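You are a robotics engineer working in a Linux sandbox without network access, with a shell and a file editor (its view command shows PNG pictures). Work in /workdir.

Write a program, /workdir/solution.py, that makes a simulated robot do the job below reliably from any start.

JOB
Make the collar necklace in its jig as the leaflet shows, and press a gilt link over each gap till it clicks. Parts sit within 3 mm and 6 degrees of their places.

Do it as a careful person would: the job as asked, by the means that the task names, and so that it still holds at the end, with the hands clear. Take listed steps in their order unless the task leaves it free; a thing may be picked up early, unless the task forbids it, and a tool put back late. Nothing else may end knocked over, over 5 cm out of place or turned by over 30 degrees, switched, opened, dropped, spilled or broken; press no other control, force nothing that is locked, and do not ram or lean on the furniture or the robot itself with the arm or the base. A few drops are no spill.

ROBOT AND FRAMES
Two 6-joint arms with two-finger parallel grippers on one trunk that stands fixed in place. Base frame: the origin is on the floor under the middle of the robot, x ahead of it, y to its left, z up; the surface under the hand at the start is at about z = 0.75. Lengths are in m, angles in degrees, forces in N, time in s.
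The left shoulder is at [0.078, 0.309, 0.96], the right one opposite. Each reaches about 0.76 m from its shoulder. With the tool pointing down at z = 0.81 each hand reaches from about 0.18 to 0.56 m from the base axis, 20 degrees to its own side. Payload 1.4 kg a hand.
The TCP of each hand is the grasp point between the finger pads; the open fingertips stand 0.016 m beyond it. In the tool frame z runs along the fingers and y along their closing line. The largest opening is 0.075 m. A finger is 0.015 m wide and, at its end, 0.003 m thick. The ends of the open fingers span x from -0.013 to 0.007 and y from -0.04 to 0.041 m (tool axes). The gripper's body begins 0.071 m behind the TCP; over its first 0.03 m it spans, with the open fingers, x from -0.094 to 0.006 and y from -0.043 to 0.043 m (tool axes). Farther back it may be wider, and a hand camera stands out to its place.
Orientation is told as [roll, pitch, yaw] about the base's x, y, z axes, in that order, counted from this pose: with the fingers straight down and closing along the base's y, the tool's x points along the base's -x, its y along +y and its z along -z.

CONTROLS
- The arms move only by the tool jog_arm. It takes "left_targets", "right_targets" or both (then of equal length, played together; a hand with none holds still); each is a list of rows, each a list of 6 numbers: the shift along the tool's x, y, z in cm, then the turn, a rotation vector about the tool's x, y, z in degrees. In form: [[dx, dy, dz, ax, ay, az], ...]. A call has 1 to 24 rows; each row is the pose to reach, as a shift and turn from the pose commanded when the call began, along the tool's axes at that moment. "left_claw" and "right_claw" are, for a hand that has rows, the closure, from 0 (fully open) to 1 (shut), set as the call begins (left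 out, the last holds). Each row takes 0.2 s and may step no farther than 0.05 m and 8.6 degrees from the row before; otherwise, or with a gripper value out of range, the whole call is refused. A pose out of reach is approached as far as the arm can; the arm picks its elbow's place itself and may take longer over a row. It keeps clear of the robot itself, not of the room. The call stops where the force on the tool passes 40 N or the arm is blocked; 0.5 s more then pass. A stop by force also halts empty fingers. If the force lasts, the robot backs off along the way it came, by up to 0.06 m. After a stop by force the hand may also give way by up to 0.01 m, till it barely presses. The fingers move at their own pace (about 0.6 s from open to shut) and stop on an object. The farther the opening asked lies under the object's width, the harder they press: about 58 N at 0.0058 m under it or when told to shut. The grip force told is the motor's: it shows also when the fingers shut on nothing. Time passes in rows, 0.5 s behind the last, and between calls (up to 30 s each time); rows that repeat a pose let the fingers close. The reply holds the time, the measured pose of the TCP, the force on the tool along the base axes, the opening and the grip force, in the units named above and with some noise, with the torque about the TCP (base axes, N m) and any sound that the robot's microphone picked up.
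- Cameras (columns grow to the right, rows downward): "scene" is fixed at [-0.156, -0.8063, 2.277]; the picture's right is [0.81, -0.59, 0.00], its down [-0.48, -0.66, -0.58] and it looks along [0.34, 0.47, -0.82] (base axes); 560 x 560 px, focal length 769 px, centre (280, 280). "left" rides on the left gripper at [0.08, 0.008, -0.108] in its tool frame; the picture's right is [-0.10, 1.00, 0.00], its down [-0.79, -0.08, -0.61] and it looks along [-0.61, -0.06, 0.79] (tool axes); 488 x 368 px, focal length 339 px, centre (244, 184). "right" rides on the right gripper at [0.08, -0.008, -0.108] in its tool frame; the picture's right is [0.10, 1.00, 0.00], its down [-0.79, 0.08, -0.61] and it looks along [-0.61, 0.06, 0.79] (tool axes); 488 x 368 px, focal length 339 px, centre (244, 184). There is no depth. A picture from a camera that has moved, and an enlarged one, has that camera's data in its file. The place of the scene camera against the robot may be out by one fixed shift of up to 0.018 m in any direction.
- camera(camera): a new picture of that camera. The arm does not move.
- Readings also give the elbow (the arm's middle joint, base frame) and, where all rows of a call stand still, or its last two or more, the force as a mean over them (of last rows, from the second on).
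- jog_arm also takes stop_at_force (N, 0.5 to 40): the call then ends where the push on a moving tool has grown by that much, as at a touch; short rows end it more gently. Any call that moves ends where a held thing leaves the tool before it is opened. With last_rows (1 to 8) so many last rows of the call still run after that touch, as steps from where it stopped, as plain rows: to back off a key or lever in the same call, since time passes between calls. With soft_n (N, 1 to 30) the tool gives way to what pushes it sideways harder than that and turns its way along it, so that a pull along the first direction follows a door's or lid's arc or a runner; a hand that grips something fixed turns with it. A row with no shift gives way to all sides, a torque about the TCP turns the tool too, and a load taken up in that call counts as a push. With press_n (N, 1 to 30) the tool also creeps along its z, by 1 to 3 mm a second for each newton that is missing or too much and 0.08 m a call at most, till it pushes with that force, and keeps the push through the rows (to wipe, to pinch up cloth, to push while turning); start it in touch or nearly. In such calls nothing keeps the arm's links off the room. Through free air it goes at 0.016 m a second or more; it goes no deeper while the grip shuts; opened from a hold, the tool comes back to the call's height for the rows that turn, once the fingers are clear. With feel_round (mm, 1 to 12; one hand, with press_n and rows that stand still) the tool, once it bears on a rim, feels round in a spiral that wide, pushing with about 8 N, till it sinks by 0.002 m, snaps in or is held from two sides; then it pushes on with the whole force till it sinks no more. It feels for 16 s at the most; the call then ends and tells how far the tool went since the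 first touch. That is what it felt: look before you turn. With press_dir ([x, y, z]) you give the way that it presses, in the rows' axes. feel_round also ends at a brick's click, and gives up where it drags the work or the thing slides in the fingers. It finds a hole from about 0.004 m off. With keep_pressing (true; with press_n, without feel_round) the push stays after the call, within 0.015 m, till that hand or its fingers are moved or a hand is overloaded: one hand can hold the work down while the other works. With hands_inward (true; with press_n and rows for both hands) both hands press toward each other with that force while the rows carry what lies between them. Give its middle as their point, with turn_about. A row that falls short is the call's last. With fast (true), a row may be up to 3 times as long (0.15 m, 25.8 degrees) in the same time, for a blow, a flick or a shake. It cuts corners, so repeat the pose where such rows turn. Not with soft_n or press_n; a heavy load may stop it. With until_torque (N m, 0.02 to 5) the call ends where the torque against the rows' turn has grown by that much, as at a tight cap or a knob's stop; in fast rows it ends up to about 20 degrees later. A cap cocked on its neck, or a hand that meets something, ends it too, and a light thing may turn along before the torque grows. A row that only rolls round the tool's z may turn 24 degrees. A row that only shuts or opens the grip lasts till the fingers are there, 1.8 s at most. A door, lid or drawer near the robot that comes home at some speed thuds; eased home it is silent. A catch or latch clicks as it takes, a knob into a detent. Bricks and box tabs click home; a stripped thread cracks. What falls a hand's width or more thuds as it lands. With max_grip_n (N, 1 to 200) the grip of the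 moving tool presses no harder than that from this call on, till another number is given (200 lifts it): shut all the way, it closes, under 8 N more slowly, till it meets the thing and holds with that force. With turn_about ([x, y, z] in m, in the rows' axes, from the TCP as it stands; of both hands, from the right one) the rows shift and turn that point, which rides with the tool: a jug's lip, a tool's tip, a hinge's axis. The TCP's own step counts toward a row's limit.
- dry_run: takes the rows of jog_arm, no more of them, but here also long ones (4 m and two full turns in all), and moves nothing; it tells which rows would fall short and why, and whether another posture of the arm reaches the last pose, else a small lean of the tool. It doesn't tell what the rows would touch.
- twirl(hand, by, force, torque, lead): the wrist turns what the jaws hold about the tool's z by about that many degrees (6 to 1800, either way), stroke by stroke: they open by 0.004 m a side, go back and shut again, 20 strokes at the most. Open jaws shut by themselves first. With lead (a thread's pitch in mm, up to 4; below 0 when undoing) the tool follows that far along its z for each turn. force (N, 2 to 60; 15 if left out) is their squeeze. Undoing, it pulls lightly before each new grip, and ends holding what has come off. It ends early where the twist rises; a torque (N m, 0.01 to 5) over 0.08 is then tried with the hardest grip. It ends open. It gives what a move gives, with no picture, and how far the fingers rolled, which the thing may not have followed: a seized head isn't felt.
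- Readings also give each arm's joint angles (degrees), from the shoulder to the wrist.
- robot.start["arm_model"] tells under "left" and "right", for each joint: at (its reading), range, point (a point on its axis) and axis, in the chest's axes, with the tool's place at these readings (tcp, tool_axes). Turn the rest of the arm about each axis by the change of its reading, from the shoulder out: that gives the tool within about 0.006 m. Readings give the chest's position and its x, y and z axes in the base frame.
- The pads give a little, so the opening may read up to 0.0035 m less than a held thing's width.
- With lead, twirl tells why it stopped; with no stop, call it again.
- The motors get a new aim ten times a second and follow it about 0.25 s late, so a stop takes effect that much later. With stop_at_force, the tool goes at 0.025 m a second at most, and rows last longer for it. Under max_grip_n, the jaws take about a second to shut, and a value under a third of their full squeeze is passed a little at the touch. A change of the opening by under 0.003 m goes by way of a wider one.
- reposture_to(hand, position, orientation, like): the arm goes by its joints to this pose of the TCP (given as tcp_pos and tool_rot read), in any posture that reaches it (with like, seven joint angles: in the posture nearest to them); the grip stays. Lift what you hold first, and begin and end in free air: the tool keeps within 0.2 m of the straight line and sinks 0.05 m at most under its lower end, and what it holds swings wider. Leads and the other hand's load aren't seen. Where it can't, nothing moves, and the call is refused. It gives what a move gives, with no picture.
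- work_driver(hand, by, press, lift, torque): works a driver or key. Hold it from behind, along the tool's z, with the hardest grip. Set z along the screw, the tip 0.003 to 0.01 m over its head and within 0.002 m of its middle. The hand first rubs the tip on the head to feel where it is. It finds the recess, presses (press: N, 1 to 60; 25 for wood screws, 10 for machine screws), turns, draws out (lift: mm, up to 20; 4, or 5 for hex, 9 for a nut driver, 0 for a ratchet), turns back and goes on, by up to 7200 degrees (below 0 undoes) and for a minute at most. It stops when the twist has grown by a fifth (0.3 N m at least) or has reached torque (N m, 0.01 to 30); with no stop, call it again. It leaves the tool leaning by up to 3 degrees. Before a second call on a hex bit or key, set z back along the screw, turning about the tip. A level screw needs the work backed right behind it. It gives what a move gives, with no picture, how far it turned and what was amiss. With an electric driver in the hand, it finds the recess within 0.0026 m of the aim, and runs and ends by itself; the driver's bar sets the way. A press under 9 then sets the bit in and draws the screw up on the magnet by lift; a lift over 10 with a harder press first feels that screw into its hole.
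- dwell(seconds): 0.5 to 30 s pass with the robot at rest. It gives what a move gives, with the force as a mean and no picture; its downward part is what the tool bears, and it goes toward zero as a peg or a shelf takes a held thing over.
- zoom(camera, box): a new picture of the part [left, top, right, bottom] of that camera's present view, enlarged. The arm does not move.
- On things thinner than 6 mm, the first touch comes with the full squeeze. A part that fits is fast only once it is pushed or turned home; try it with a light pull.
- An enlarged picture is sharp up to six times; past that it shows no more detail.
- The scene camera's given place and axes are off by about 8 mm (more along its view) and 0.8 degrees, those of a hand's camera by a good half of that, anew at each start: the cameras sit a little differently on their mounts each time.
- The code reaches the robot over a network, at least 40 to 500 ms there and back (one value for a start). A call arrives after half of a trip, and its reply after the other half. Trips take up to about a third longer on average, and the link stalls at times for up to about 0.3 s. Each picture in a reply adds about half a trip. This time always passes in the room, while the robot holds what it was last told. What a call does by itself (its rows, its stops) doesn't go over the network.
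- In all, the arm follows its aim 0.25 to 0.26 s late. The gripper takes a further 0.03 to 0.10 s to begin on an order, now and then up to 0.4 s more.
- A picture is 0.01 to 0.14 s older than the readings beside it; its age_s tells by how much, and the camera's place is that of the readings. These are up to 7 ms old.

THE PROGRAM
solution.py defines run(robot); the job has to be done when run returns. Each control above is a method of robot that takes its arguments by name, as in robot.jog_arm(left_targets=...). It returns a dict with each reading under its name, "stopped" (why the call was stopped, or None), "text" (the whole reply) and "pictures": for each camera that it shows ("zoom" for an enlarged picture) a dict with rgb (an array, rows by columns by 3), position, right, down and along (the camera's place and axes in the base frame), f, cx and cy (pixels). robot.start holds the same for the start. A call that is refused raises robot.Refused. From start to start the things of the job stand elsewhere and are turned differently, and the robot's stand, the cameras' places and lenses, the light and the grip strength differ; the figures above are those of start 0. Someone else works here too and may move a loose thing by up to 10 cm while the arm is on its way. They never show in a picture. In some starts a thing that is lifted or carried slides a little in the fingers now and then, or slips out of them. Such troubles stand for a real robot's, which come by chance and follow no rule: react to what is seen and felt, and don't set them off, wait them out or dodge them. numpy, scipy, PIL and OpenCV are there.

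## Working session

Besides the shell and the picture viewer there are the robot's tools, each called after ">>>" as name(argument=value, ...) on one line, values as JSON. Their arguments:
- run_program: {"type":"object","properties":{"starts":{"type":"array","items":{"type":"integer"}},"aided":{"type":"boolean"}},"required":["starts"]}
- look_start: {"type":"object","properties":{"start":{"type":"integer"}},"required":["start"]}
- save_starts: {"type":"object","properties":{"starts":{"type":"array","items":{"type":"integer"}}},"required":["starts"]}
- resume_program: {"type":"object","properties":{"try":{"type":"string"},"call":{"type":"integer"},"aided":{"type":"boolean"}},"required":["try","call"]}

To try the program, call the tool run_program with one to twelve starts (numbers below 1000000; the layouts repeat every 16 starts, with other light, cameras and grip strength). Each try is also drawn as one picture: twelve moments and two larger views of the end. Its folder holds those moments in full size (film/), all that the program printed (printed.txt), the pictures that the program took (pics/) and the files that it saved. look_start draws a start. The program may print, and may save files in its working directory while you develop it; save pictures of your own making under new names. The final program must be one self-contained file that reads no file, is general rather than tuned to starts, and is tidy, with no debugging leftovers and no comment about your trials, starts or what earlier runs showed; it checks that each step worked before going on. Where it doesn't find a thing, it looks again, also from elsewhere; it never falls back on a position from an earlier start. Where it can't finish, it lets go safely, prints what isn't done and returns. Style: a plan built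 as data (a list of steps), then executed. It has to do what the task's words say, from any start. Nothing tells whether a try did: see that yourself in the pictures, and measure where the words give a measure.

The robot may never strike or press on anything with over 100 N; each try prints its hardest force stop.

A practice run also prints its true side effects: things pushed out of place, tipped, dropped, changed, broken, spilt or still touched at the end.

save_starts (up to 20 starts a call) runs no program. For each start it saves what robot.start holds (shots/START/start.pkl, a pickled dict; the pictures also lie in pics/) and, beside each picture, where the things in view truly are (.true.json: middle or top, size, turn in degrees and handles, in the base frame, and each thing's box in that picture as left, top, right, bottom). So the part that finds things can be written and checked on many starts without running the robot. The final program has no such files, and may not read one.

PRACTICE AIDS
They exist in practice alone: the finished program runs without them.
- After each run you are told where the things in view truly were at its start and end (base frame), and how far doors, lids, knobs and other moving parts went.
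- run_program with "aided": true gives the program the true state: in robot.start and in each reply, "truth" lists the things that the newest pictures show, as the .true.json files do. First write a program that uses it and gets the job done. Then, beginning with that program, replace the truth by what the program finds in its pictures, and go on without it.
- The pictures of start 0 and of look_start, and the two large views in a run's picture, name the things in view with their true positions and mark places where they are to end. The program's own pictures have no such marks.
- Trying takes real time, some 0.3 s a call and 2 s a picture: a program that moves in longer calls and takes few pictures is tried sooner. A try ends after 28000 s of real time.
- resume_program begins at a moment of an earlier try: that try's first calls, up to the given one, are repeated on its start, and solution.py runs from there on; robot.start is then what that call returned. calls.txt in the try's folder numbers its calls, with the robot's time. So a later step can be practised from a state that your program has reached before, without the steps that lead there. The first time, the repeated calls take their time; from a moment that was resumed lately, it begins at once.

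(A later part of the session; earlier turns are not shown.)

```bash
cd /workdir && cat src/d_arm.py && cat src/c_room.py
```

```text
# ------------------------------------------------------------------------------------------ an arm

# How an arm truly stands: its base in the work frame, errors of its joint readings, its give under
# its own weight, and the turn of its camera about the tip.
Errors = namedtuple('Errors', 'base joints sag camera')
ERROR_DOUBT = Errors(spread((300, 300, 12), (1, 1, 10)), np.r_[0.01, [2.5] * 5] * DEG,
                     np.array([0.1, 0.3, 0.3, 0.3, 0.3]) * DEG, np.full(3, 0.5 * DEG))
FRICTION = np.array([0.1, 0.32, 0.12, 0.18, 0.16, 0.18]) * DEG  # how far the joints stop short of their aim
STIFFNESS = np.array([80, 80, 80, 10, 10, 10])  # of the joints, in N m a radian
BACKLASH = 0.13 * DEG  # of the first joint
ANCHOR = np.array([0.4, 0.3, 0.96])  # where the left hand's place is read truly when it points down


class Arm:
    """Moves one arm by poses in the work frame and takes its camera's pictures."""

    def __init__(self, robot, name, side):
        self.robot, self.name, self.side = robot, name, side
        self.told_base = shift(0.06, 0.3 * side, 0.96)
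        self.errors = Errors(*(np.zeros_like(doubt) for doubt in ERROR_DOUBT))
        self.robot_place = None
        self.sightings = []  # of the jig: the posture, the jig's pose in the camera and how firm that is
        self.balance = np.ones(3)
        self.slack = 0.0
        self.clicks = self.pops = 0  # how often a link was heard to go home, and to come out again
        self.joints = self.aim = self.told_joints(self.told_tip(robot.start))
        self.read(robot.start)
        self.whole_view = robot.start['pictures'][name]
        self.mount = self.told_mount = inv(self.told_tip(robot.start)) @ self.told_camera(self.whole_view)

    # -- readings

    def told_tip(self, reply):
        tcp = shift(*reply[self.name + '_tcp_pos'])
        tcp[:3, :3] = Rotation.from_euler('xyz', reply[self.name + '_tool_rot'], degrees=True).as_matrix()
        return tcp @ turn(Y, np.pi) @ TIP_FROM_TCP

    @staticmethod
    def told_camera(picture):
        pose = shift(*picture['position'])
        pose[:3, :3] = Rotation.from_matrix(np.c_[picture['right'], picture['down'], picture['along']]).as_matrix()
        return pose

    def told_joints(self, tip):
        return arm_joints(inv(self.told_base) @ tip)

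    def note_joints(self, joints):
        self.slack = np.clip(self.slack + joints[0] - self.joints[0], -BACKLASH, BACKLASH)
        self.joints = joints

    def read(self, reply):
        self.note_joints(self.told_joints(self.told_tip(reply)))
        self.opening = reply[self.name + '_grip_width']
        self.joint_readings = list(reply[self.name + '_joint angles'])
        heard = reply['text'].partition('heard')[2].split('\n')[0]
        self.clicks += heard.count('snap') + heard.count('click')
        self.pops += heard.count('pop')

    # -- the calibrated model

    @property
    def base(self):
        return nudged(self.told_base, self.errors.base)

    @property
    def posture(self):
        """The joint readings without the backlash."""
        return self.joints - np.eye(6)[0] * self.slack

    @property
    def tip(self):
        return self.tip_at(self.posture)

    @property
    def camera_mount(self):
        return nudged(np.eye(4), np.r_[0, 0, 0, self.errors.camera]) @ self.mount

    @property
    def anchor(self):
        """Where in the work frame the hand is when it is at the place at which its reading is true."""
        posture = self.told_joints(shift(*ANCHOR * [1, self.side, 1]) @ turn(Y, np.pi) @ TIP_FROM_TCP)
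        return (self.tip_at(posture) @ inv(TIP_FROM_TCP))[:2, 3]

    def sag_at(self, joints):
        return np.insert(self.errors.sag * gravity_torques(joints), 0, 0, axis=-1)

    def tip_at(self, joints):
        return self.base @ arm_frames(joints + self.errors.joints + self.sag_at(joints))[-1]

    def joints_for(self, tips):
        joints = arm_joints(inv(self.base) @ tips, JOINT_LOW[2] + self.errors.joints[2]) - self.errors.joints
        return joints - self.sag_at(joints)

    def ease(self, tips):
        """How far the joints, as read and in truth, stay from their limits; below zero a pose is out of reach."""
        joints = arm_joints(inv(self.base) @ tips)[None] - self.errors.joints
        if self.robot_place is not None:
            joints = np.array([joints[0], arm_joints(inv(self.robot_place @ self.told_base) @ tips)])
        margins = np.minimum(joints - JOINT_LOW, JOINT_HIGH - joints).min(-1)
        inward = INWARD_SWING + self.side * joints[..., 0]
        bent = 2 * DEG + 0.35 * (joints[..., 2] - JOINT_LOW[2])
        return np.min([margins, inward, bent], axis=(0, 1))

    def trunk_gap(self, tips, opening):
        """How far the hand is from where the robot will not let it go."""
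        hand = carried(self.told_base @ arm_frames(self.joints_for(tips))[-1], hand_points(opening))
        from_beam = norm((abs(hand - BEAM_MIDDLE) - BEAM_SIZE / 2).clip(0), axis=-1) - 0.012
        from_shoulder = norm(hand[..., :2] - self.told_base[:2, 3], axis=-1) - 0.045
        return np.minimum(from_beam, from_shoulder).min(-1)

    def body_gap(self, relief, tips, opening):
        """How far the arm is from the things on the table, or the hand from the trunk."""
        forearm = carried(self.base, arm_points(arm_joints(inv(self.base) @ tips)))
        return np.minimum(self.trunk_gap(tips, opening), relief.gap(forearm, 4).min(-1))

    def lifted(self, tip, lift):
        """A pose shifted by the vector lift, and on ahead if that brings the hand too near the trunk."""
        tip = shift(*lift) @ tip
        return shift(max(8 * MM - self.trunk_gap(tip, max(self.opening, 0.04)), 0)) @ tip

    def note_sighting(self, shot, fit):
        """Keeps a fit of the jig for the calibration, if it is a good one; tells whether it is."""
        good = fit.matched > max(50, 0.5 * fit.in_sight)
        if good:
            self.sightings.append((shot.posture, inv(shot.pose) @ fit.pose, fit.stiffness))
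        return good

    def calibrate(self):
        """Fits the arm's errors to its sightings, discounting those that disagree with the rest."""
        postures, seen, firmness = (np.array(column) for column in zip(*self.sightings))
        doubt = np.concatenate(ERROR_DOUBT)
        weights = np.linalg.cholesky(inv(inv(firmness) + np.diag(spread(0.3, 0.06) ** 2)))

        def misfits(scaled):
            self.errors = Errors(*np.split(scaled * doubt, np.cumsum([len(d) for d in ERROR_DOUBT])[:-1]))
            return np.einsum('si,sij->sj', motion_between(JIG, self.tip_at(postures) @ self.camera_mount @ seen), weights)

        best, trust = np.concatenate(self.errors) / doubt, 1
        for _ in range(5):
            best = least_squares(lambda scaled: np.append(trust * misfits(scaled), scaled), best, max_nfev=10).x
            sizes = norm(misfits(best), axis=1, keepdims=True)
            trust = 1 / (1 + (sizes / max(2 * np.median(sizes), 3)) ** 2)

    # -- motion

    def play(self, postures, opening=None, **options):
        """Runs through a list of postures; tells whether the robot let it run to the end."""
        if opening is not None:
            options[self.name + '_claw'] = float(np.clip(1 - opening / WIDEST, 0, 1))
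        for first in range(0, len(postures), 24):
            chunk = np.array([self.aim, *postures[first:first + 24]])
            tcps = arm_frames(chunk)[-1] @ inv(TIP_FROM_TCP)
            rows = motion_between(np.eye(4), inv(tcps[0]) @ tcps[1:]) / spread(10, 1)
            reply = self.robot.jog_arm(**{self.name + '_targets': rows.tolist()}, **options)
            self.read(reply)
            note(reply, self)
            if reply['stopped'] or 'commanded pose is now' in reply['text']:
                self.aim = self.joints
                return False
            self.aim = chunk[-1]
            if 'out of reach' in reply['text'] or abs(self.aim - self.joints).max() > 9 * DEG:
                self.take_up_aim()
                return False
        return True

    def take_up_aim(self):
        """Makes the arm's present pose its commanded one, which drifts in the course of many relative moves."""
        self.aim = self.joints
        tcp = self.told_base @ arm_frames(self.aim)[-1] @ inv(TIP_FROM_TCP) @ turn(Y, np.pi)
        angles = Rotation.from_matrix(tcp[:3, :3]).as_euler('xyz', degrees=True)
        with contextlib.suppress(self.robot.Refused):
            self.read(self.robot.reposture_to(hand=self.name, position=tcp[:3, 3].tolist(), orientation=angles.tolist(),
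                                              like=self.joint_readings))

    def sweep(self, path, pace=1.0, opening=None):
        """Follows a finely divided path of postures, starting and ending gently."""
        tips = arm_frames(path)[-1]
        steps = motion_between(tips[:-1], tips[1:])
        effort = np.maximum(norm(steps[:, :3], axis=1) / 0.044, norm(steps[:, 3:], axis=1) / (7.8 * DEG))
        progress = np.r_[0, np.cumsum(np.maximum(effort, abs(np.diff(path, axis=0)).max(1) / (12 * DEG)))]
        rows = np.arange(int(progress[-1] / pace) + 3)
        marks = np.cumsum(np.minimum(np.minimum(rows, rows[::-1]) + 1, 3))
        postures = np.array([np.interp(marks / marks[-1] * progress[-1], progress, q) for q in path.T]).T
        if not self.play([*postures, postures[-1]], opening):
            raise Setback(f'the {self.name} arm was stopped on its way')

    def travel(self, goal, relief, opening=None, load=None):
        """Goes to a posture by the smallest detour that clears everything; load: points of a held part."""
        sunk = -hand_gap(relief, self.tip, self.opening, 4)
        if sunk > 0:
            self.rise(min(sunk + 0.01, 0.05))
        part = np.linspace(0, 1, 61)[:, None]
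        hump = np.minimum(5 * np.minimum(part, 1 - part), 1)
        openings = {self.opening, self.opening if opening is None else opening}
        best, best_path = -np.inf, None
        for lift, fold in itertools.product((0, 2, 4, 7, 11, 16, 24, 35), (0, 0.8, -0.6)):
            path = self.aim + (goal - self.aim) * part + hump * lift * DEG * np.array([0, -1, fold, 0, 0, 0])
            tips = self.tip_at(path)
            gaps = [self.body_gap(relief, tips, max(openings))] + [hand_gap(relief, tips, o, 4) for o in openings]
            if load is not None:
                gaps.append(relief.gap(carried(tips, load), 4).min(-1))
            gap = np.min(gaps, axis=0)
            from_ends = [norm(tips[:, :3, 3] - tips[end, :3, 3], axis=1) for end in (0, -1)]
            wanted = np.minimum(gap[0] + 0.1 * from_ends[0], gap[-1] + 0.1 * from_ends[1]).clip(None, 0.018)
            spare = (gap - wanted).min()
            if spare > best:
                best, best_path = spare, path
            if spare > -2 * MM:
                break
        self.sweep(best_path, 1.0 if load is None else 0.8, opening)

    def slide(self, tip, step=5 * MM, opening=None, bias=0.0):
        """Goes straight to a pose, aiming past it by the joints' friction; tells whether it ran freely."""
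        start = self.tip
        motion = motion_between(start, tip)
        count = max(2, int(np.ceil(max(norm(motion[:3]) / step, norm(motion[3:]) / (4 * DEG)))))
        postures = self.joints_for(np.array([nudged(start, motion * (k + 1) / count) for k in range(count)]))
        way = ((postures - self.posture) / (0.1 * DEG)).clip(-1, 1)
        postures[:, 0] += way[:, 0] * BACKLASH + (1 - abs(way[:, 0])) * self.slack
        return self.play(postures + way * FRICTION + bias, opening)

    def settle(self, tip, level_mm=0.7, height_mm=1.0, tries=8):
        """Corrects the hand's place until it is within the tolerances; tells whether it got there."""
        bias = np.zeros(6)
        for attempt in range(tries + 1):
            miss = (tip[:3, 3] - self.tip[:3, 3]) / MM
            if norm(miss[:2]) < level_mm and abs(miss[Z]) < height_mm:
                return True
            if attempt == tries or not self.slide(tip, bias=bias):
                return False
            bias += (0.35 * (self.joints_for(tip) - self.posture)).clip(-0.1 * DEG, 0.1 * DEG)

    def wiggle_down(self, tip, sway):
        """Lowers the hand to a pose while it swings to and fro by the vector sway, and a little across that."""
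        part = np.linspace(0, 1, 25)[1:, None]
        swing = np.sin(6 * np.pi * part) * sway + 0.3 * np.cos(6 * np.pi * part) * np.cross(sway, UP)
        offsets = swing * np.interp(part, (0, 0.1, 0.7, 0.95), (0, 1, 1, 0)) + (1 - part) * UP * (self.tip - tip)[Z, 3]
        postures = self.joints_for(shift(*offsets.T) @ tip)
        way = (np.diff(postures, axis=0, prepend=[self.posture]) / (0.1 * DEG)).clip(-1, 1)
        self.play(postures + way * (FRICTION + np.eye(6)[0] * BACKLASH))

    def rise(self, height):
        goal = self.lifted(self.tip, height * UP)
        if not (self.slide(goal, 6 * MM) or self.slide(goal, 6 * MM)):
            raise Setback(f'the {self.name} hand cannot be lifted')

    def push(self, tip, forces):
        """Aims so far off a pose that the soft arm, held there, pushes with each of the forces in turn."""
        posture = self.joints_for(tip)
        levers = (self.tip_at(posture + MM * np.eye(6)) - self.tip_at(posture))[:, :3, 3] / MM
        self.play(posture + np.array(forces) @ levers.T / STIFFNESS)
        note('push', mm(motion_between(tip, self.tip)))

    def ease_off(self):
        """Takes back a push slowly, so that the arm does not spring up."""
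        self.play(self.joints + np.outer(np.linspace(0.92, 0, 9) ** 2, self.aim - self.joints))

    def set_jaws(self, opening, **options):
        self.play([self.joints] * 3, opening, **options)

    # -- pictures

    def shoot(self, point=None, width=0.1):
        """A picture: the whole view, or enlarged to so many metres round a point."""
        if point is None:
            reply = self.robot.camera(camera=self.name)
        else:
            whole = self.whole_view
            seen = carried(inv(self.tip @ self.camera_mount), point[None])[0]
            size = np.array(whole['rgb'].shape[1::-1])
            half = size / 2 * np.clip(width * whole['f'] / seen[Z] / size[0], 0.2, 0.95)
            middle = np.clip(seen[:2] / seen[Z] * whole['f'] + [whole['cx'], whole['cy']], half, size - half)
            reply = self.robot.zoom(camera=self.name, box=[int(v) for v in np.r_[middle - half, middle + half]])
        picture, = reply['pictures'].values()
        self.note_joints(self.told_joints(self.told_camera(picture) @ inv(self.told_mount)))
        shot = Shot(picture, self.posture, self.tip, self.camera_mount, self.opening, self.balance)
        if self.robot_place is not None:
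            beam = carried(self.robot_place, BEAM_COVER)
            ahead = abs(shot.project(beam)).max(1) < 5 * shot.focal
            if ahead.any():
                shot.blank(beam[ahead])
        return shot

    def viewpoints(self, point, relief, distances, slants, rolls=(0,), above=0.3, room=0.02):
        """Free poses that show a point beyond the fingertips, with the direction from it to the camera."""
        bearing, slant, roll, distance = grid(np.arange(-180, 180, 15), slants, rolls, distances)
        cameras = (shift(*point) @ turn(Z, (bearing + 90) * DEG) @ turn(X, np.pi - slant * DEG)
                   @ turn(Z, roll * DEG) @ shift(z=-distance) @ turn(X, -above))
        tips = cameras @ inv(self.camera_mount)
        tips = tips[self.ease(tips) > 2 * DEG]
        gaps = [self.body_gap(relief, tips, WIDEST)] + [hand_gap(relief, tips, o, 4) for o in (0, WIDEST)]
        tips = tips[np.min(gaps, axis=0) > room]
        return tips, (tips @ self.camera_mount)[:, :3, 3] - point


# --------------------------------------------------------------------------------------- obstacles

class Relief:
    """The height of everything on the table, in cells of a millimetre."""
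    CORNER, CELLS = np.array([-0.7, -0.85]), (1150, 1700)

    def __init__(self, heights):
        self.grown = {0: heights}
        self.loose = []  # the places of the parts that a touch would upset

    @classmethod
    def of_bench(cls, robot_place):
        heights = np.full(cls.CELLS, TABLE_Z, np.float32)
        relief = cls(heights)
        relief.add(rectangle(-0.175, 0.135, -0.37, 0.37), BOARD_Z)
        relief.add(circle(JIG_RADIUS, 60), JIG_Z)
        for quarter in range(4):
            stop = carried(turn(Z, quarter * np.pi / 2), level(rectangle(0.127, 0.135, -0.02, 0.02), 0))
            relief.add(stop[:, :2], RAIL_Z)
        for x, side in itertools.product(SLOT_XS, (-1, 1)):
            relief.add(rectangle(x + side * 0.003, x + side * 0.009, *SLOT_YS), RAIL_Z)
        for bearing in POCKETS:
            rim = cls.cells(widened(pocket_outline(bearing), 3 * MM))
            cv2.polylines(heights, [rim[:, ::-1].copy()], True, JIG_Z + RIM_HEIGHT)
        relief.add(rectangle(0.212, 0.45, -0.85, 0.85), 0.795)  # other people's things lie round the board
        relief.add(rectangle(0.255, 0.45, -0.85, 0.85), 0.86)
        for side, start in ((1, 0.44), (-1, 0.55)):
            relief.add(rectangle(-0.25, 0.45, side * start, side * 0.85), 0.82)
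        for x in np.arange(0.137, 0.29, 0.002):  # the leaflet leans back
            relief.add(rectangle(x, 0.3, -0.185, 0.245), 0.765 + (x - 0.137) * 1.7)
        for outline, height in ((rectangle(-0.2, 0.147, -0.47, 0.47), 0.898), (circle(0.13), 1.6),
                                (circle(0.08) + [0.06, 0.3], 1.1), (circle(0.08) + [0.06, -0.3], 1.1)):
            relief.add(carried(robot_place, level(outline, 0))[:, :2], height)
        return relief

    @classmethod
    def cells(cls, points):
        return ((points[..., :2] - cls.CORNER) / MM).round().clip(0, np.array(cls.CELLS) - 1).astype(np.int32)

    def add(self, outline, height):
        cells = self.cells(outline)
        low, high = cells.min(0), cells.max(0) + 1
        window = self.grown[0][low[X]:high[X], low[Y]:high[Y]]
        block = np.zeros_like(window)
        cv2.fillConvexPoly(block, cv2.convexHull((cells - low)[:, ::-1].copy()), float(height))
        np.maximum(window, block, out=window)

    def with_parts(self, parts, floor=0.0):
        relief = Relief(self.grown[0].clip(floor))
        for part in parts:
            if part.bearing is None:
                relief.loose.append(part.place)
            for solid in part.solids:
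                relief.add(solid[:, :2], solid[:, Z].max())
        return relief

    def height(self, points, margin_mm=0):
        """The highest thing within a margin of the points' places."""
        if margin_mm not in self.grown:
            disc = cv2.getStructuringElement(cv2.MORPH_ELLIPSE, (2 * margin_mm + 1,) * 2)
            self.grown[margin_mm] = cv2.dilate(self.grown[0], disc)
        cells = self.cells(points)
        return self.grown[margin_mm][cells[..., X], cells[..., Y]]

    def gap(self, points, margin_mm=0):
        return points[..., Z] - self.height(points, margin_mm)

    def hides(self, points, eye):
        """Which points cannot be seen from the eye."""
        path = points[:, None] + unit(eye - points)[:, None] * np.arange(1, 40)[:, None] * MM
        return (self.gap(path) < -1.2 * MM).any(1)

    def hides_in_pocket(self, points, eye):
        return self.hides(points, eye) | (points[:, Z] < JIG_Z + 2 * RIM_HEIGHT)


HAND_CORNERS = np.array([(-96, 0, -65), (-5.5, 0, 0), (6, 0, 0), (99, 0, -123)]) * MM  # of its side view


def hand_points(opening):
    """Points on the fingers, the palm and the camera, in the tip's frame."""
    ups = np.array([0, 3, 6, 10, 14, 19, 25, 36, 48, 65, 87]) * MM
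    backs, fronts, thicks = (np.interp(ups, FINGER[:, 0], FINGER[:, k]) for k in (1, 2, 3))
    fingers = [(x, side * (opening / 2 + y), -up) for up, back, front, thick in zip(ups, backs, fronts, thicks)
               for x in np.linspace(back, front, 3) for y in (0, max(thick, 3 * MM)) for side in (-1, 1)]
    camera = [(x, y, -up) for x, up in ((0.06, 0.1), (0.099, 0.123), (0.115, 0.145)) for y in (-0.032, 0, 0.032)]
    return np.array(fingers + camera)


def arm_points(joints):
    """Points round the forearm and the wrist, from the arm's own base."""
    _, fore, pitch, wrist, _, _ = arm_frames(joints)
    ring = level(circle(0.04, 8), 0)
    round_fore = np.vstack([ring + [-0.03, 0, z] for z in (0.12, 0.18, 0.24)])
    round_pitch = np.vstack([ring[:, [0, 2, 1]] + [0, y, 0] for y in (-0.04, 0.04)])
    round_wrist = np.vstack([ring + [0, 0, 0.08], ring + [0, 0, 0.04]]
                            + [ring[:, [2, 0, 1]] + [x, 0, 0] for x in (-0.095, -0.05, 0.035)])
    return np.concatenate([carried(fore, round_fore), carried(pitch, round_pitch), carried(wrist, round_wrist)], -2)


def hand_gap(relief, tips, opening, margin_mm):
    """How far the hand is from touching anything; points far from the tip are granted less."""
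    points = hand_points(opening)
    return (relief.gap(carried(tips, points), margin_mm) - 0.035 * norm(points[:, [X, Z]], axis=1)).min(-1)


# ------------------------------------------------------------------------------------------- grasps

# tip: the hand's pose in the part's frame; width: what the jaws close on; cost: how poor a hold it is.
Grasps = namedtuple('Grasps', 'tip width cost')
PAD_SPOTS = np.array([(0, 3, 0), (3.5, 2, 0.1), (-3, 2, 0.1), (2, 3.5, 0), (4, 1, 1)])  # x and depth in mm, cost


def grasps_across(frame, width, pitches, cost, spots=PAD_SPOTS):
    """Grasps that close along a frame's y at its origin; a negative pitch lowers the camera's side."""
    flip, pitch, spot = grid((0, np.pi), pitches, range(len(spots)))
    across, depth, extra = spots[spot].T
    tips = frame @ turn(Z, flip) @ turn(Y, np.pi + pitch * DEG) @ shift(-across * MM, 0, depth * MM)
    return Grasps(tips, np.full(len(tips), width), cost + extra)


def reaching_to(height, grasps):
    """The grasps, raised or lowered till the fingers end at a height of the part."""
    lowest = carried(grasps.tip, HAND_CORNERS[1:3])[..., Z].min(1)
    return grasps._replace(tip=shift(z=height - lowest) @ grasps.tip)


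def between_pegs(grasps):
    """The grasps, shifted along the link till the finger passes midway between its pegs."""
    outline = carried(grasps.tip, along_edges(finger_solids(0)[0][[0, 2, 6, 4]], 0.5 * MM)[0])
    passing = np.ma.masked_where(abs(outline[..., Y]) > 2.5 * MM, outline[..., X])
    return grasps._replace(tip=shift(-(passing.min(1) + passing.max(1)).filled(0) / 2) @ grasps.tip)


def together(families):
    return Grasps(*(np.concatenate(column) for column in zip(*families)))


def grasps_of(kind):
    shape, pitches = SHAPES[kind], np.arange(-70, 51, 5)
    if kind == 'link':
        round_about, either_side = np.arange(-180, 180, 5), turn(X, [np.pi / 2, -np.pi / 2])
        return together([grasps_across(turn(Z, np.pi / 2), shape.size[X], round_about, 0),
                         grasps_across(np.eye(4), shape.size[Y], round_about[::2], 2),
                         *(between_pegs(grasps_across(side, shape.size[Z], pitches[4:14], 3, PAD_SPOTS[:2]))
                           for side in either_side),
                         *(grasps_across(over_peg, shape.size[Z] + PEG_LENGTH, round_about[::2], 5, PAD_SPOTS[[0, 3]])
                           for over_peg in shift([-PEG_SPAN / 2, PEG_SPAN / 2], 0, -PEG_LENGTH / 2) @ either_side[0])])
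    corner = shape.top[shape.top[:, X].argmax()]
    return together([*(reaching_to(z * MM, grasps_across(shift(x * MM), shape.size[Y], pitches, abs(x) / 10 + 2 * z,
                                                         PAD_SPOTS[:1])) for x in (0, -7, 7) for z in (0, 1.5)),
                     grasps_across(shift(0, corner[Y], MM) @ turn(Z, np.pi / 2), shape.size[X], pitches[::2], 3)])


GRASPS = {kind: grasps_of(kind) for kind in SHAPES}
# Poses of the shut hand with its leading corner just over the middle of a link's back.
TAMPS = together([grasps_across(shift(z=LINK_SIZE[Z] / 2 + 3 * MM) @ turn(Z, yaw * DEG), 0.0, [pitch], -pitch / 5,
                                np.array([(5.5, 0, 0)])) for yaw in range(0, 180, 15) for pitch in range(-45, -4, 5)])
```

```bash
cd /workdir && cat src/b_vision.py && cat src/f_plan.py
```

```text
# ------------------------------------------------------------------------------------------ seeing

class Shot:
    """A hand camera's picture; pose has x to the picture's right, y down it and z along the view."""

    def __init__(self, picture, posture, tip, mount, opening, balance):
        self.rgb = cv2.GaussianBlur(np.float32(picture['rgb'] * balance), (0, 0), 0.6)
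        self.focal, self.centre = picture['f'], np.array([picture['cx'], picture['cy']]) - 0.5
        self.posture, self.tip, self.pose, self.opening = posture, tip, tip @ mount, opening
        self.free = np.ones(self.rgb.shape[:2], np.float32)
        palm = np.array(grid((-0.02, 0.008), (-0.06, 0.06), (-0.085, -0.1))).T
        self.blank(*(carried(tip, solid) for solid in finger_solids(opening) + [palm]))

    def blank(self, *solids):
        """Marks what convex solids cover as not to be looked at."""
        for solid in solids:
            corners = cv2.convexHull(self.project(solid).clip(-1e4, 1e4).round().astype(np.int32))
            cv2.fillConvexPoly(self.free, corners, 0)
            cv2.polylines(self.free, [corners], True, 0, int(self.focal / 110) + 1)

    def seen_from(self, frame):
        """The same picture, with the camera's pose told in another frame."""
        shot = copy.copy(self)
        shot.pose = inv(frame) @ self.pose
        return shot

    @property
    def eye(self):
        return self.pose[:3, 3]

    def project(self, points):
        seen = (points - self.eye) @ self.pose[:3, :3]
        return seen[..., :2] / np.maximum(seen[..., 2:], MM) * self.focal + self.centre

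    def scale(self, point):
        """Pixels a metre, at a point's distance."""
        return self.focal / max((point - self.eye) @ self.pose[:3, 2], 0.05)

    def across(self, points, directions):
        """Unit vectors in the picture at right angles to edges through the points."""
        return unit(self.project(points + MM * directions) - self.project(points))[:, ::-1] * [1, -1]

    def sight_planes(self, pixels, normals):
        """Normals of the planes through the camera and through lines in the picture."""
        lean = (normals * (self.centre - pixels)).sum(1) / self.focal
        return unit(np.c_[normals, lean]) @ self.pose[:3, :3].T


def sample(image, pixels):
    pixels = np.float32(pixels)
    return cv2.remap(image, pixels[..., 0], pixels[..., 1], cv2.INTER_LINEAR)


def warmth(rgb):
    """High on the jig's pale wood and low on its rims, with or without a sheen."""
    return (rgb[..., 1] - 0.88 * rgb[..., 2]).clip(0) + 8


def likeness(kind, rgb):
    """How much colours look like those of a kind of thing, from 0 to 1."""
    hue, saturation, value = np.moveaxis(cv2.cvtColor(rgb, cv2.COLOR_RGB2HSV), -1, 0)
    saturation = saturation * value / (value + 8)
    if kind == 'white':
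        return ramp(rgb.min(-1), 95, 150) * ramp(saturation, 0.26, 0.14)
    if kind == 'finger':
        return ramp(value, 170, 110) * ramp(rgb[..., 0] - rgb[..., 2], 45, 20)
    if kind == 'link':
        saturation = (rgb[..., 1] - rgb[..., 2]) / (rgb[..., 1] + 8)
    middle, width, pale, full = {
        'red': (5, 14, 0.3, 0.5), 'green': (135, 28, 0.2, 0.4), 'blue': (238, 16, 0.25, 0.45),
        'yellow': (57, 12, 0.28, 0.48), 'link': (50, 17, 0.28, 0.46), 'wood': (35, 20, 0.1, 0.2)}[kind]
    return ramp(abs((hue - middle + 180) % 360 - 180), width + 7, width) * ramp(saturation, pale, full)


def patch_likeness(kind, rgb):
    """As likeness(), but gilt has to be redder than yellow paint."""
    redness = (rgb[..., 0] - rgb[..., 1]) / (np.ptp(rgb, axis=-1) + 1)
    return likeness(kind, rgb) * (ramp(redness, 0.03, 0.2).clip(0.35) if kind == 'link' else 1)


def surface_likeness(kind, rgb):
    """As likeness(), but gilt may gleam, white may lie in shadow and paint may be paled by a sheen."""
    if kind == 'link':
        gleam = ramp(rgb[..., 1], 150, 190) * ramp(rgb @ [-2, 3, -1], 12, 30) * ramp(rgb @ [1, -1, 0], -15, -3)
        return np.maximum(patch_likeness(kind, rgb), 0.5 * gleam)
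    if kind == 'white':
        return np.sqrt(ramp(rgb.min(-1), 45, 220)) * ramp(np.ptp(rgb, axis=-1) / (rgb.max(-1) + 8), 0.26, 0.14)
    if kind not in PAINTS:
        return likeness(kind, rgb)
    sheen = (rgb.min(-1, keepdims=True) - 90).clip(0) * (0.5 if kind == 'yellow' else 1)
    paled = np.maximum(likeness(kind, rgb - sheen), likeness('white', rgb) * (1 - likeness('wood', rgb)))
    return np.maximum(likeness(kind, rgb), paled)


def peak(scores, offsets):
    """For each row of scores: the offset of its highest value, between samples, and that value."""
    rows, best = np.arange(len(scores)), scores.argmax(1)
    inner = best.clip(1, len(offsets) - 2)
    before, top, after = (scores[rows, inner + k] for k in (-1, 0, 1))
    between = ((after - before) / np.maximum(4 * top - 2 * before - 2 * after, 1e-6)).clip(-0.5, 0.5)
    return offsets[inner] + between * (offsets[1] - offsets[0]), top * (best == inner)


# points: on the model, in its own frame; planes: where the picture shows them; support: 0 to 1.
Edges = namedtuple('Edges', 'points planes support')
NO_EDGES = Edges(np.zeros((0, 3)), np.zeros((0, 3)), np.zeros(0))


class Fit(namedtuple('Fit', 'pose matched in_sight stiffness')):
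    """A pose, with how many of the model's edge points the pictures bear out, of so many in sight."""

    @property
    def share(self):
        return self.matched / max(self.in_sight, 25)


def rim_edges(shot, pose, reach, hidden=None):
    """Finds the dark bands of the jig's rims within reach of where a pose of the jig puts them."""
    world = carried(pose, RIMS)
    pixels, normals = shot.project(world), shot.across(world[:, 0], RIM_DIRECTIONS @ pose[:3, :3].T)
    extent, rows = (pixels * normals[:, None]).sum(2), np.arange(len(RIMS))
    first, last = extent.argmin(1), extent.argmax(1)
    scale = shot.scale(pose[:3, 3])
    span, side = max(reach * scale, 2), max(0.7 * MM * scale, 0.8)
    offsets, step = np.arange(-span, span + 0.1, 0.5), normals[:, None]
    falls, usable = [], 1
    for corner, out in ((first, -side * step), (last, side * step)):
        line = pixels[rows, corner][:, None] + offsets[:, None] * step
        beside, on = (warmth(sample(shot.rgb, line + way)) for way in (out, -out))
        falls.append((beside - on).clip(0) / beside.max(1, keepdims=True))
        usable = usable * likeness('wood', sample(shot.rgb, line + 2.5 * out)) * sample(shot.free, line)
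    offset, strength = peak(2 * np.sqrt(falls[0] * falls[1]) * usable, offsets)
    middle = (pixels[rows, first] + pixels[rows, last]) / 2
    keep = sample(shot.free, middle[None])[0] > 0.99
    if hidden:
        keep &= ~hidden(world.mean(1), shot.eye)
    planes = shot.sight_planes(middle + offset[:, None] * normals, normals)
    return Edges((RIMS[rows, first] + RIMS[rows, last])[keep] / 2, planes[keep], ramp(strength, 0.1, 0.25)[keep])


def outline_probes(shot, shape, pose):
    """Points on a shape's outline and top edges, their outward ways in the picture, and which are creases."""
    solids = [carried(pose, solid) for solid in shape.solids]
    loops = [solid[cv2.convexHull(np.float32(shot.project(solid)), returnPoints=False)[:, 0]] for solid in solids]
    borders = [np.float32(shot.project(loop)) for loop in loops]
    probes = []
    for loop in loops + ([] if shape.top is None else [carried(pose, shape.top)]):
        crease = len(probes) == len(loops)
        points, directions = along_edges(loop, 1.5 * MM)
        pixels, normals = shot.project(points), shot.across(points, directions)
        normals *= np.sign(((pixels - pixels.mean(0)) * normals).sum(1))[:, None]
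        beyond = pixels + normals * 0.8 * MM * shot.scale(points[0])
        inside = np.array([any(cv2.pointPolygonTest(border, tuple(p), False) > 0 for border in borders)
                           for p in beyond])
        probes.append(np.c_[points, normals, inside][inside == crease])
    probes = np.vstack(probes)
    return probes[:, :3], probes[:, 3:5], probes[:, 5] > 0


def outline_edges(shot, pose, reach, kind, shape, hidden=None):
    """Finds the edges of a thing within reach of where a pose of it puts them."""
    points, normals, crease = outline_probes(shot, shape, pose)
    pixels, scale = shot.project(points), shot.scale(pose[:3, 3])
    keep = sample(shot.free, pixels[None])[0] > 0.99
    if hidden:
        keep &= ~hidden(points, shot.eye)
    if not keep.any():
        return NO_EDGES
    points, pixels, normals, crease = points[keep], pixels[keep], normals[keep], crease[keep]
    span, side = max(reach * scale, 1.5), max(0.7 * MM * scale, 1.5)
    offsets, out = np.arange(-span, span + 0.1, 0.5), normals[:, None]
    line = pixels[:, None] + offsets[:, None] * out
    inner, outer = (sample(shot.rgb, line + way * out) for way in (-0.9, 0.9))
    within, without = (sum(surface_likeness(kind, sample(shot.rgb, line + way * k * side * out)) for k in (1, 2)) / 2
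                       for way in (-1, 1))
    without = np.maximum(without, 0.8 * surface_likeness(kind, sample(shot.rgb, line + 4 * side * out)))
    contrast = norm(inner - outer, axis=2) / (norm(inner + outer, axis=2).mean(1, keepdims=True) / 2 + 30)
    brighter = (inner - outer).mean(2)
    lit = (brighter > 0) & (np.ptp(outer, axis=2) - np.ptp(inner, axis=2) < 0.2 * brighter)  # and not a white dot
    fitting = np.where(crease[:, None], within * lit, ramp(within - without, 0.05, 0.5))
    scores = contrast * fitting * (sample(shot.free, line + side * out) > 0.99)
    offset, strength = peak(scores * (1 - 0.5 * (offsets / span) ** 2), offsets)
    offset += 0.08 * MM * scale  # a thing darkens toward its rim, which makes it look smaller
    planes = shot.sight_planes(pixels + offset[:, None] * normals, normals)
    return Edges(carried(inv(pose), points), planes, ramp(strength, 0.03, 0.1))


def refine(guess, doubt, shots, find_edges, reaches_mm):
    """Moves a pose until its model's edges lie on those in the shots; two shots may disagree a little."""
    pose, rift, sides = guess, np.zeros(3), np.arange(len(shots)) - (len(shots) - 1) / 2
    trust = np.r_[doubt, np.full(3, 0.4 * MM)] ** -2
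    for reach in np.array(reaches_mm) * MM:
        found = [find_edges(shot, shift(*side * rift) @ pose, reach) for shot, side in zip(shots, sides)]
        points, planes, support = (np.concatenate(column) for column in zip(*found))
        wanted = np.concatenate([edges.planes @ shot.eye for edges, shot in zip(found, shots)])
        parting = planes * np.repeat(sides, [len(edges.points) for edges in found])[:, None]
        for _ in range(3):
            world = carried(pose, points)
            miss = wanted - (planes * world).sum(1) - parting @ rift
            slopes = np.c_[planes, np.cross(world - pose[:3, 3], planes), parting]
            weight = support / (1 + (2 * miss / reach) ** 2) ** 2 / (0.3 * MM + reach / 4) ** 2
            stiffness = slopes.T @ (slopes * weight[:, None]) + np.diag(trust)
            pull = slopes.T @ (weight * miss) + np.r_[motion_between(pose, guess), -rift] * trust
            change = np.linalg.solve(stiffness, pull)
            pose, rift = nudged(pose, change), rift + change[6:]
    return Fit(pose, (support * ramp(abs(miss), reach, reach / 3)).sum(), len(points), stiffness[:6, :6])


NEAR, AROUND, FAR = (2.5, 2, 1.3, 1), (5, 4, 3, 2, 1.3, 1), (7, 5, 3, 2, 1.3, 1)  # how far edges are sought, in turn


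def fit_part(kind, guess, doubt, shots, reaches_mm=AROUND, hidden=None):
    def find_edges(shot, pose, reach):
        return outline_edges(shot, pose, reach, kind, SHAPES[kind], hidden)
    return refine(guess, doubt, shots, find_edges, reaches_mm)


def search_jig(shot, near, radius, yaws):
    """Seeks the rims' pattern round a pose, allowing for a camera that is some degrees off."""
    cell, half = 3 * MM, 44
    size = int(0.012 * shot.scale(near[:3, 3])) | 1
    dark = cv2.morphologyEx(np.log(warmth(shot.rgb)), cv2.MORPH_BLACKHAT, np.ones((size, size), np.uint8))
    wood = cv2.erode(cv2.blur(likeness('wood', shot.rgb), (5, 5)), np.ones((5, 5), np.uint8))
    dark = cv2.GaussianBlur(dark.clip(0, 0.5) * wood * shot.free, (0, 0), 2)
    patterns = []
    for yaw in yaws:
        pattern = np.zeros((2 * half + 1,) * 2, np.float32)
        spots = (carried(turn(Z, yaw), RIMS.mean(1)) / cell).round().astype(int) + half
        pattern[spots[:, X], spots[:, Y]] = 1
        patterns.append(cv2.GaussianBlur(pattern, (0, 0), 1) - cv2.GaussianBlur(pattern, (0, 0), 3))
    ticks = np.arange(-radius - half * cell, radius + half * cell, cell)
    plane = level(np.array(grid(ticks, ticks)).T, 0).reshape(len(ticks), len(ticks), 3)
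    best, best_pose = -np.inf, near
    for rise, roll, pitch in itertools.product((-0.02, 0, 0.02), *[np.array([-6, -2, 2, 6]) * DEG] * 2):
        pose = near @ shift(z=rise) @ turn(X, roll) @ turn(Y, pitch)
        flat = sample(dark, shot.project(carried(pose, plane)))
        for yaw, pattern in zip(yaws, patterns):
            _, score, _, (column, row) = cv2.minMaxLoc(cv2.matchTemplate(flat, pattern, cv2.TM_CCORR))
            if score > best:
                best, best_pose = score, pose @ shift(ticks[row + half], ticks[column + half]) @ turn(Z, yaw)
    return refine(best_pose, spread(30, 10), [shot], rim_edges, (10, 8, 6, 4, 2.5, 1.5, 1.2))


def lying(kind, roll=0, rise=0):
    """A part's pose on the plane z = 0, rolled about its length and raised at one end by so many degrees."""
    pose = turn(Y, rise * DEG) @ turn(X, roll * DEG)
    return shift(z=-carried(pose, np.vstack(SHAPES[kind].solids))[:, Z].min()) @ pose


def resting_ways(kind):
    """The ways a part can lie on a level surface, as groups of poses that differ in yaw only."""
    if kind != 'link':
        return np.split(turn(Z, np.arange(0, 360, 10) * DEG) @ lying(kind), 6 if kind == 'white' else 2)
    return [turn(Z, np.arange(0, 180, 12) * DEG) @ lying(kind, roll, rise)
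            for roll, rise in ((0, 0), (90, 0), (-90, 0), (180, 0), (0, 90), (0, -90))]


def best_overlay(kind, poses, shots):
    """Of poses that differ in yaw only, the one whose outline covers the kind's colour best, shifted there."""
    shape, middle = SHAPES[kind], poses[0, :3, 3]
    moves = np.array(grid(np.arange(-18, 19, 1.5), np.arange(-18, 19, 1.5), np.arange(-9, 13, 3))).T * MM
    scores = np.zeros((len(poses), len(moves))) - abs(moves[:, Z]) / MM
    half = int(norm(shape.size) / 2 / MM) + 8
    for shot in shots:
        cell, centre = shot.scale(middle) * MM, shot.project(middle)
        spots = ((shot.project(middle + moves) - centre) / cell).round().astype(int)
        reach = abs(spots).max()
        pixels = centre + cell * np.dstack(np.meshgrid(*[np.arange(-reach - half, reach + half + 1)] * 2))
        evidence = (patch_likeness(kind, sample(shot.rgb, pixels)) - 0.4) * sample(shot.free, pixels)
        for score, pose in zip(scores, poses):
            mask = np.zeros((2 * half + 1,) * 2, np.float32)
            for solid in [shape.top] if kind == 'white' else shape.solids:
                corners = (shot.project(carried(pose, solid)) - centre) / cell + half
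                cv2.fillConvexPoly(mask, cv2.convexHull(corners.round().astype(np.int32)), 1)
            mask -= 0.3 * cv2.dilate(mask, np.ones((7, 7), np.uint8))
            match = cv2.matchTemplate(np.float32(evidence), mask, cv2.TM_CCORR)
            score += match[spots[:, 1] + reach, spots[:, 0] + reach]
    which, move = np.unravel_index(scores.argmax(), scores.shape)
    return shift(*moves[move]) @ poses[which]


def recognise(kind, spot, shots, relief):
    """The pose of a part that lies near a spot of a surface, whichever way up."""
    def fitted(guess, tilt):
        return fit_part(kind, guess, spread(8, (tilt, tilt, 10)), shots, hidden=relief.hides)

    def merit(fit):
        points = carried(fit.pose, np.vstack(SHAPES[kind].solids))
        sunk = (relief.height(points[:, None] + level(circle(3 * MM, 6), 0)).min(1) - points[:, Z]).max()
        afloat = relief.gap(points, 3).min()
        upturned = fit.pose[Z, Z] < -0.5 and fit.pose[Z, 3] > RAIL_Z  # it looks much like one with its pegs in a slot
        doubt = 30 * ramp(sunk, 2 * MM, 7 * MM) + 10 * ramp(afloat, 3 * MM, 8 * MM) + 15 * upturned
        return fit.matched - 0.5 * fit.in_sight - doubt

    def leaned(fits, leans):
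        return [fitted(nudged(fit.pose, np.r_[0, 0, 0, lean, 0]), 10) for fit in fits for lean in leans]

    flats = [fitted(best_overlay(kind, shift(*spot) @ poses, shots), 0.05) for poses in resting_ways(kind)]
    flats.sort(key=merit, reverse=True)
    flat, leaning = flats[0], max(leaned(flats, circle(12 * DEG, 4)), key=merit)
    if max(flat.share, leaning.share) < 0.85:
        leaning = max(leaning, *leaned(flats[:3], circle(22 * DEG, 8)), key=merit)
    uneven = np.ptp(relief.height(carried(leaning.pose, np.vstack(SHAPES[kind].solids)), 1)) > MM
    plainly = merit(leaning) > merit(flat) + (0.05 if uneven else 0.12) * flat.in_sight
    return leaning if plainly and abs(leaning.pose[Z, :3]).max() < np.cos((5 if uneven else 8) * DEG) else flat


def colour_share(kind, pose, shot, hidden):
    """How much of a part's middle shows its colour, give or take a little; None where it is out of sight."""
    size = SHAPES[kind].size
    points = carried(pose, level(circle(0.38, 24) * size[:2], 0 if kind == 'link' else size[Z] / 2))
    pixels = shot.project(points + level(np.r_[[(0, 0)], circle(3 * MM, 6), circle(6 * MM)], 0)[:, None])
    seen = (sample(shot.free, pixels).min(0) > 0.99) & ~hidden(points, shot.eye)
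    return surface_likeness(kind, sample(shot.rgb, pixels))[:, seen].mean(1).max() if seen.mean() > 0.7 else None


def likely_spots(kind, shots, relief, hints):
    """Places where the shots show a patch of a part's colour and size, the likeliest first."""
    cell = 2 * MM
    xs, ys = np.arange(-0.22, 0.26, cell), np.arange(-0.58, 0.58, cell)
    plane = level(np.array(grid(xs, ys)).T, RAIL_Z).reshape(len(xs), len(ys), 3)
    blur = np.sqrt(SHAPES[kind].size[:2].prod()) / cell / 3
    total, views = 0, 0
    for shot in shots:
        pixels = shot.project(plane).clip(-1e4, 1e4)
        patches = sample(np.float32(patch_likeness(kind, shot.rgb) * shot.free), pixels)
        total += (cv2.GaussianBlur(patches, (0, 0), blur) - 1.2 * cv2.GaussianBlur(patches, (0, 0), 2.5 * blur)).clip(0)
        views += sample(shot.free, pixels)
    scores = np.float32(total / np.maximum(cv2.GaussianBlur(views, (0, 0), blur), 1))
    peaks = (scores == cv2.dilate(scores, np.ones((11, 11), np.uint8))) & (scores > 0.08)
    peaks &= (relief.height(plane) < 0.79) & (plane[..., X] > xs[1])
    for hint in hints:
        scores += 0.2 * ramp(norm(plane[..., :2] - hint, axis=2), 0.1, 0.02)
    note('spots', kind, sorted(np.c_[scores[peaks] * 100, plane[peaks][:, :2] / MM].astype(int).tolist())[::-1][:12])
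    return plane[peaks][np.argsort(-scores[peaks])]


# ------------------------------------------------------------------------------------ choosing moves

# One pick and place: grasp is an index into GRASPS, spare what the jaws open beyond the part's
# width, and goal where the part is let go: its seat if final, else a place to take it anew from.
# With a skew the hand comes at the part askew, and its closing jaws turn the part by that angle.
Move = namedtuple('Move', 'cost part arm grasp spare goal final skew', defaults=(0.0,))
SPARES = (14 * MM, 8 * MM)
RELEASE_SPARE = 6 * MM
HOVER = 0.032
REGRASP_COST = 6


def access_costs(arm, grasps, poses, relief, spare):
    """For each pose of a part and each grasp: how awkward the hand's place is; inf if it cannot be there."""
    costs = np.full((len(poses), len(grasps.tip)), np.inf, np.float32)
    upward = np.einsum('pi,gij->pgj', poses[:, Z, :3], grasps.tip[:, :3, :3])
    downward = (upward[..., Z] < -0.5) & (abs(upward[..., Y]) < 0.65)
    for width in np.unique(grasps.width):
        open_above = abs(poses[:, Z, X, None]) < (0.3 if width == LINK_SIZE[Z] else np.inf)  # between the pegs
        pose, grasp = np.nonzero(downward & open_above & (grasps.width == width))
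        tips = poses[pose] @ grasps.tip[grasp]
        keep = relief.gap(carried(tips, HAND_CORNERS + [0, width / 2, 0])).min(1) > 0
        keep[keep] = arm.ease(tips[keep]) > 3 * DEG
        pose, grasp, tips = pose[keep], grasp[keep], tips[keep]
        low_and_high = shift(z=[[0], [HOVER]]) @ tips
        ease = arm.ease(low_and_high).min(0)
        tight, loose = (np.minimum(*(hand_gap(relief, tips, width + s, margin) for s in (0, spare))) for margin in (1, 4))
        room = arm.body_gap(relief, low_and_high, width + spare)
        cost = ramp(tight, 2 * MM, 0) + 1.5 * ramp(loose, 0, -2 * MM) + 1.5 * ramp(ease, 15 * DEG, 3 * DEG)
        cost += 25 * ramp(tight, 0.5 * MM, -MM) + 25 * ramp(room, 0.012, 0).mean(0) + grasps.cost[grasp] / 2
        costs[pose, grasp] = np.where((tight > -MM) & (room[0] > 2 * MM) & (ease > 3 * DEG), cost, np.inf)
    return costs


def seating_costs(arm, kind, seats, relief):
    """As access_costs(); a link is best held with its pegs in view, a plaque with no finger beside a neighbour."""
    tips = GRASPS[kind].tip
    lean = np.arcsin(tips[:, Z, X].clip(-1, 1)) / DEG + (22 if kind == 'link' else 5)
    crowding = 0 if kind == 'link' else 8 * abs(tips[:, X, Y])
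    return access_costs(arm, GRASPS[kind], seats, relief, RELEASE_SPARE) + (lean / 20) ** 2 + crowding


def thinned(poses, distance):
    kept = []
    for pose in poses:
        if all(norm(pose[:2, 3] - other[:2, 3]) > distance for other in kept):
            kept.append(pose)
    return np.array(kept).reshape(-1, 4, 4)


def stopovers(part, relief):
    """Ways to put a part down on a free place: the poses it rests in, and those to let it go in, with their risks."""
    kind, upended = part.kind, abs(part.pose[Z, X]) > 0.5
    x, y = grid((-0.135, -0.1, -0.07, 0, 0.07), np.outer(np.arange(0.11, 0.34, 0.025), (1, -1)).ravel())
    places = np.r_[JIG[None][:kind != 'link'], shift(x, y, BOARD_Z)]
    room = 28 if kind == 'link' else 42

    def crowding(poses):
        distances = norm(poses[:, None, :3, 3] - np.reshape(relief.loose, (-1, 3)), axis=2).min(1, initial=1)
        return 4 * ramp(distances / MM, room + 35, room + 10)

    places = places[relief.gap(places[:, :3, 3], room) > -MM]
    places = thinned(places[np.argsort(crowding(places) > 1, kind='stable')], 0.09)
    places = (places[:, None] @ turn(Z, np.arange(0, 360, 30) * DEG)).reshape(-1, 4, 4)
    faces = {90: (0, 12, 22), -90: (0, -12, -22), 180: (0,)} if kind == 'link' else {0: (0, -10, 10, -20, 20)}
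    for roll, leans in faces.items():
        ways = [(lying(kind, roll + lean), (lean / 15) ** 2) for lean in leans]
        if upended:  # it is left to fall over; from its pegs it falls on to a side
            ways += [(lying(kind, start, rise), 3 if start == roll else 6) for start in {roll, 0} for rise in (-45, 45)]
        yield places @ lying(kind, roll), [(places @ way, risk + crowding(places)) for way, risk in ways]
    if kind == 'link':
        slots = shift(*grid(SLOT_XS, np.arange(SLOT_YS[0] + 0.02, SLOT_YS[1] - 0.019, 0.01)), RAIL_Z)
        ends = carried(slots, np.array([(0, -0.012, 0), (0, 0.012, 0)]))
        slots = thinned(slots[relief.gap(ends, 16).min(1) > -MM], 0.055)
        slots = (slots[:, None] @ shift(z=LINK_SIZE[Z] / 2) @ turn(Z, [np.pi / 2, -np.pi / 2])).reshape(-1, 4, 4)
        yield slots, [(slots @ shift(z=-6 * MM) @ turn(X, lean * DEG) @ shift(z=9 * MM), (lean / 16) ** 2 + crowding(slots))
                      for lean in range(-30, 31, 10)]


def direct_move(arms, part, seat, relief, penalties):
    """The cheapest way to take a part straight to its seat; also the costs of its two halves for each arm and grasp."""
    seats = seat @ turn(Z, [0, np.pi] if part.kind == 'link' else [0])
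    picks = np.array([[access_costs(arm, GRASPS[part.kind], part.pose[None], relief, spare)[0] + rank for arm in arms]
                      for rank, spare in enumerate(SPARES)]) + penalties
    puts = np.array([seating_costs(arm, part.kind, seats, relief) for arm in arms]).swapaxes(0, 1)
    return cheapest_move(arms, part, picks, puts, seats, True), picks, puts.min(0)


def cheapest_move(arms, part, picks, puts, goals, final):
    total = picks.min(0) + puts.min(0)
    arm, grasp = np.unravel_index(total.argmin(), total.shape)
    return Move(total.min(), part, arms[arm], grasp, SPARES[picks[:, arm, grasp].argmin()],
                goals[puts[:, arm, grasp].argmin()], final)


def next_move(arms, part, seat, relief, penalties):
    """The first move of the cheapest way to a part's seat, with up to four stopovers."""
    direct, picks, onward = direct_move(arms, part, seat, relief, penalties)
    if direct.cost < REGRASP_COST:
        return direct

    def costs(poses, spare):
        return np.stack([access_costs(arm, GRASPS[part.kind], poses, relief, spare) for arm in arms], 1)

    goals, puts, retakes = [], [], []
    for rests, releases in stopovers(part, relief):
        retake = costs(rests, SPARES[0])
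        for poses, risk in releases:
            goals.append(poses)
            puts.append(costs(poses, RELEASE_SPARE) + risk[:, None, None] + REGRASP_COST)
            retakes.append(retake)
    goals, puts, retakes = (np.concatenate(column) for column in (goals, puts, retakes))
    if not len(goals):
        return direct
    for _ in range(4):
        by_stopover = puts + (retakes + onward).min((1, 2), keepdims=True)
        onward = np.minimum(onward, by_stopover.min(0))
    return min(direct, cheapest_move(arms, part, picks, by_stopover, goals, False), key=lambda move: move.cost)
```

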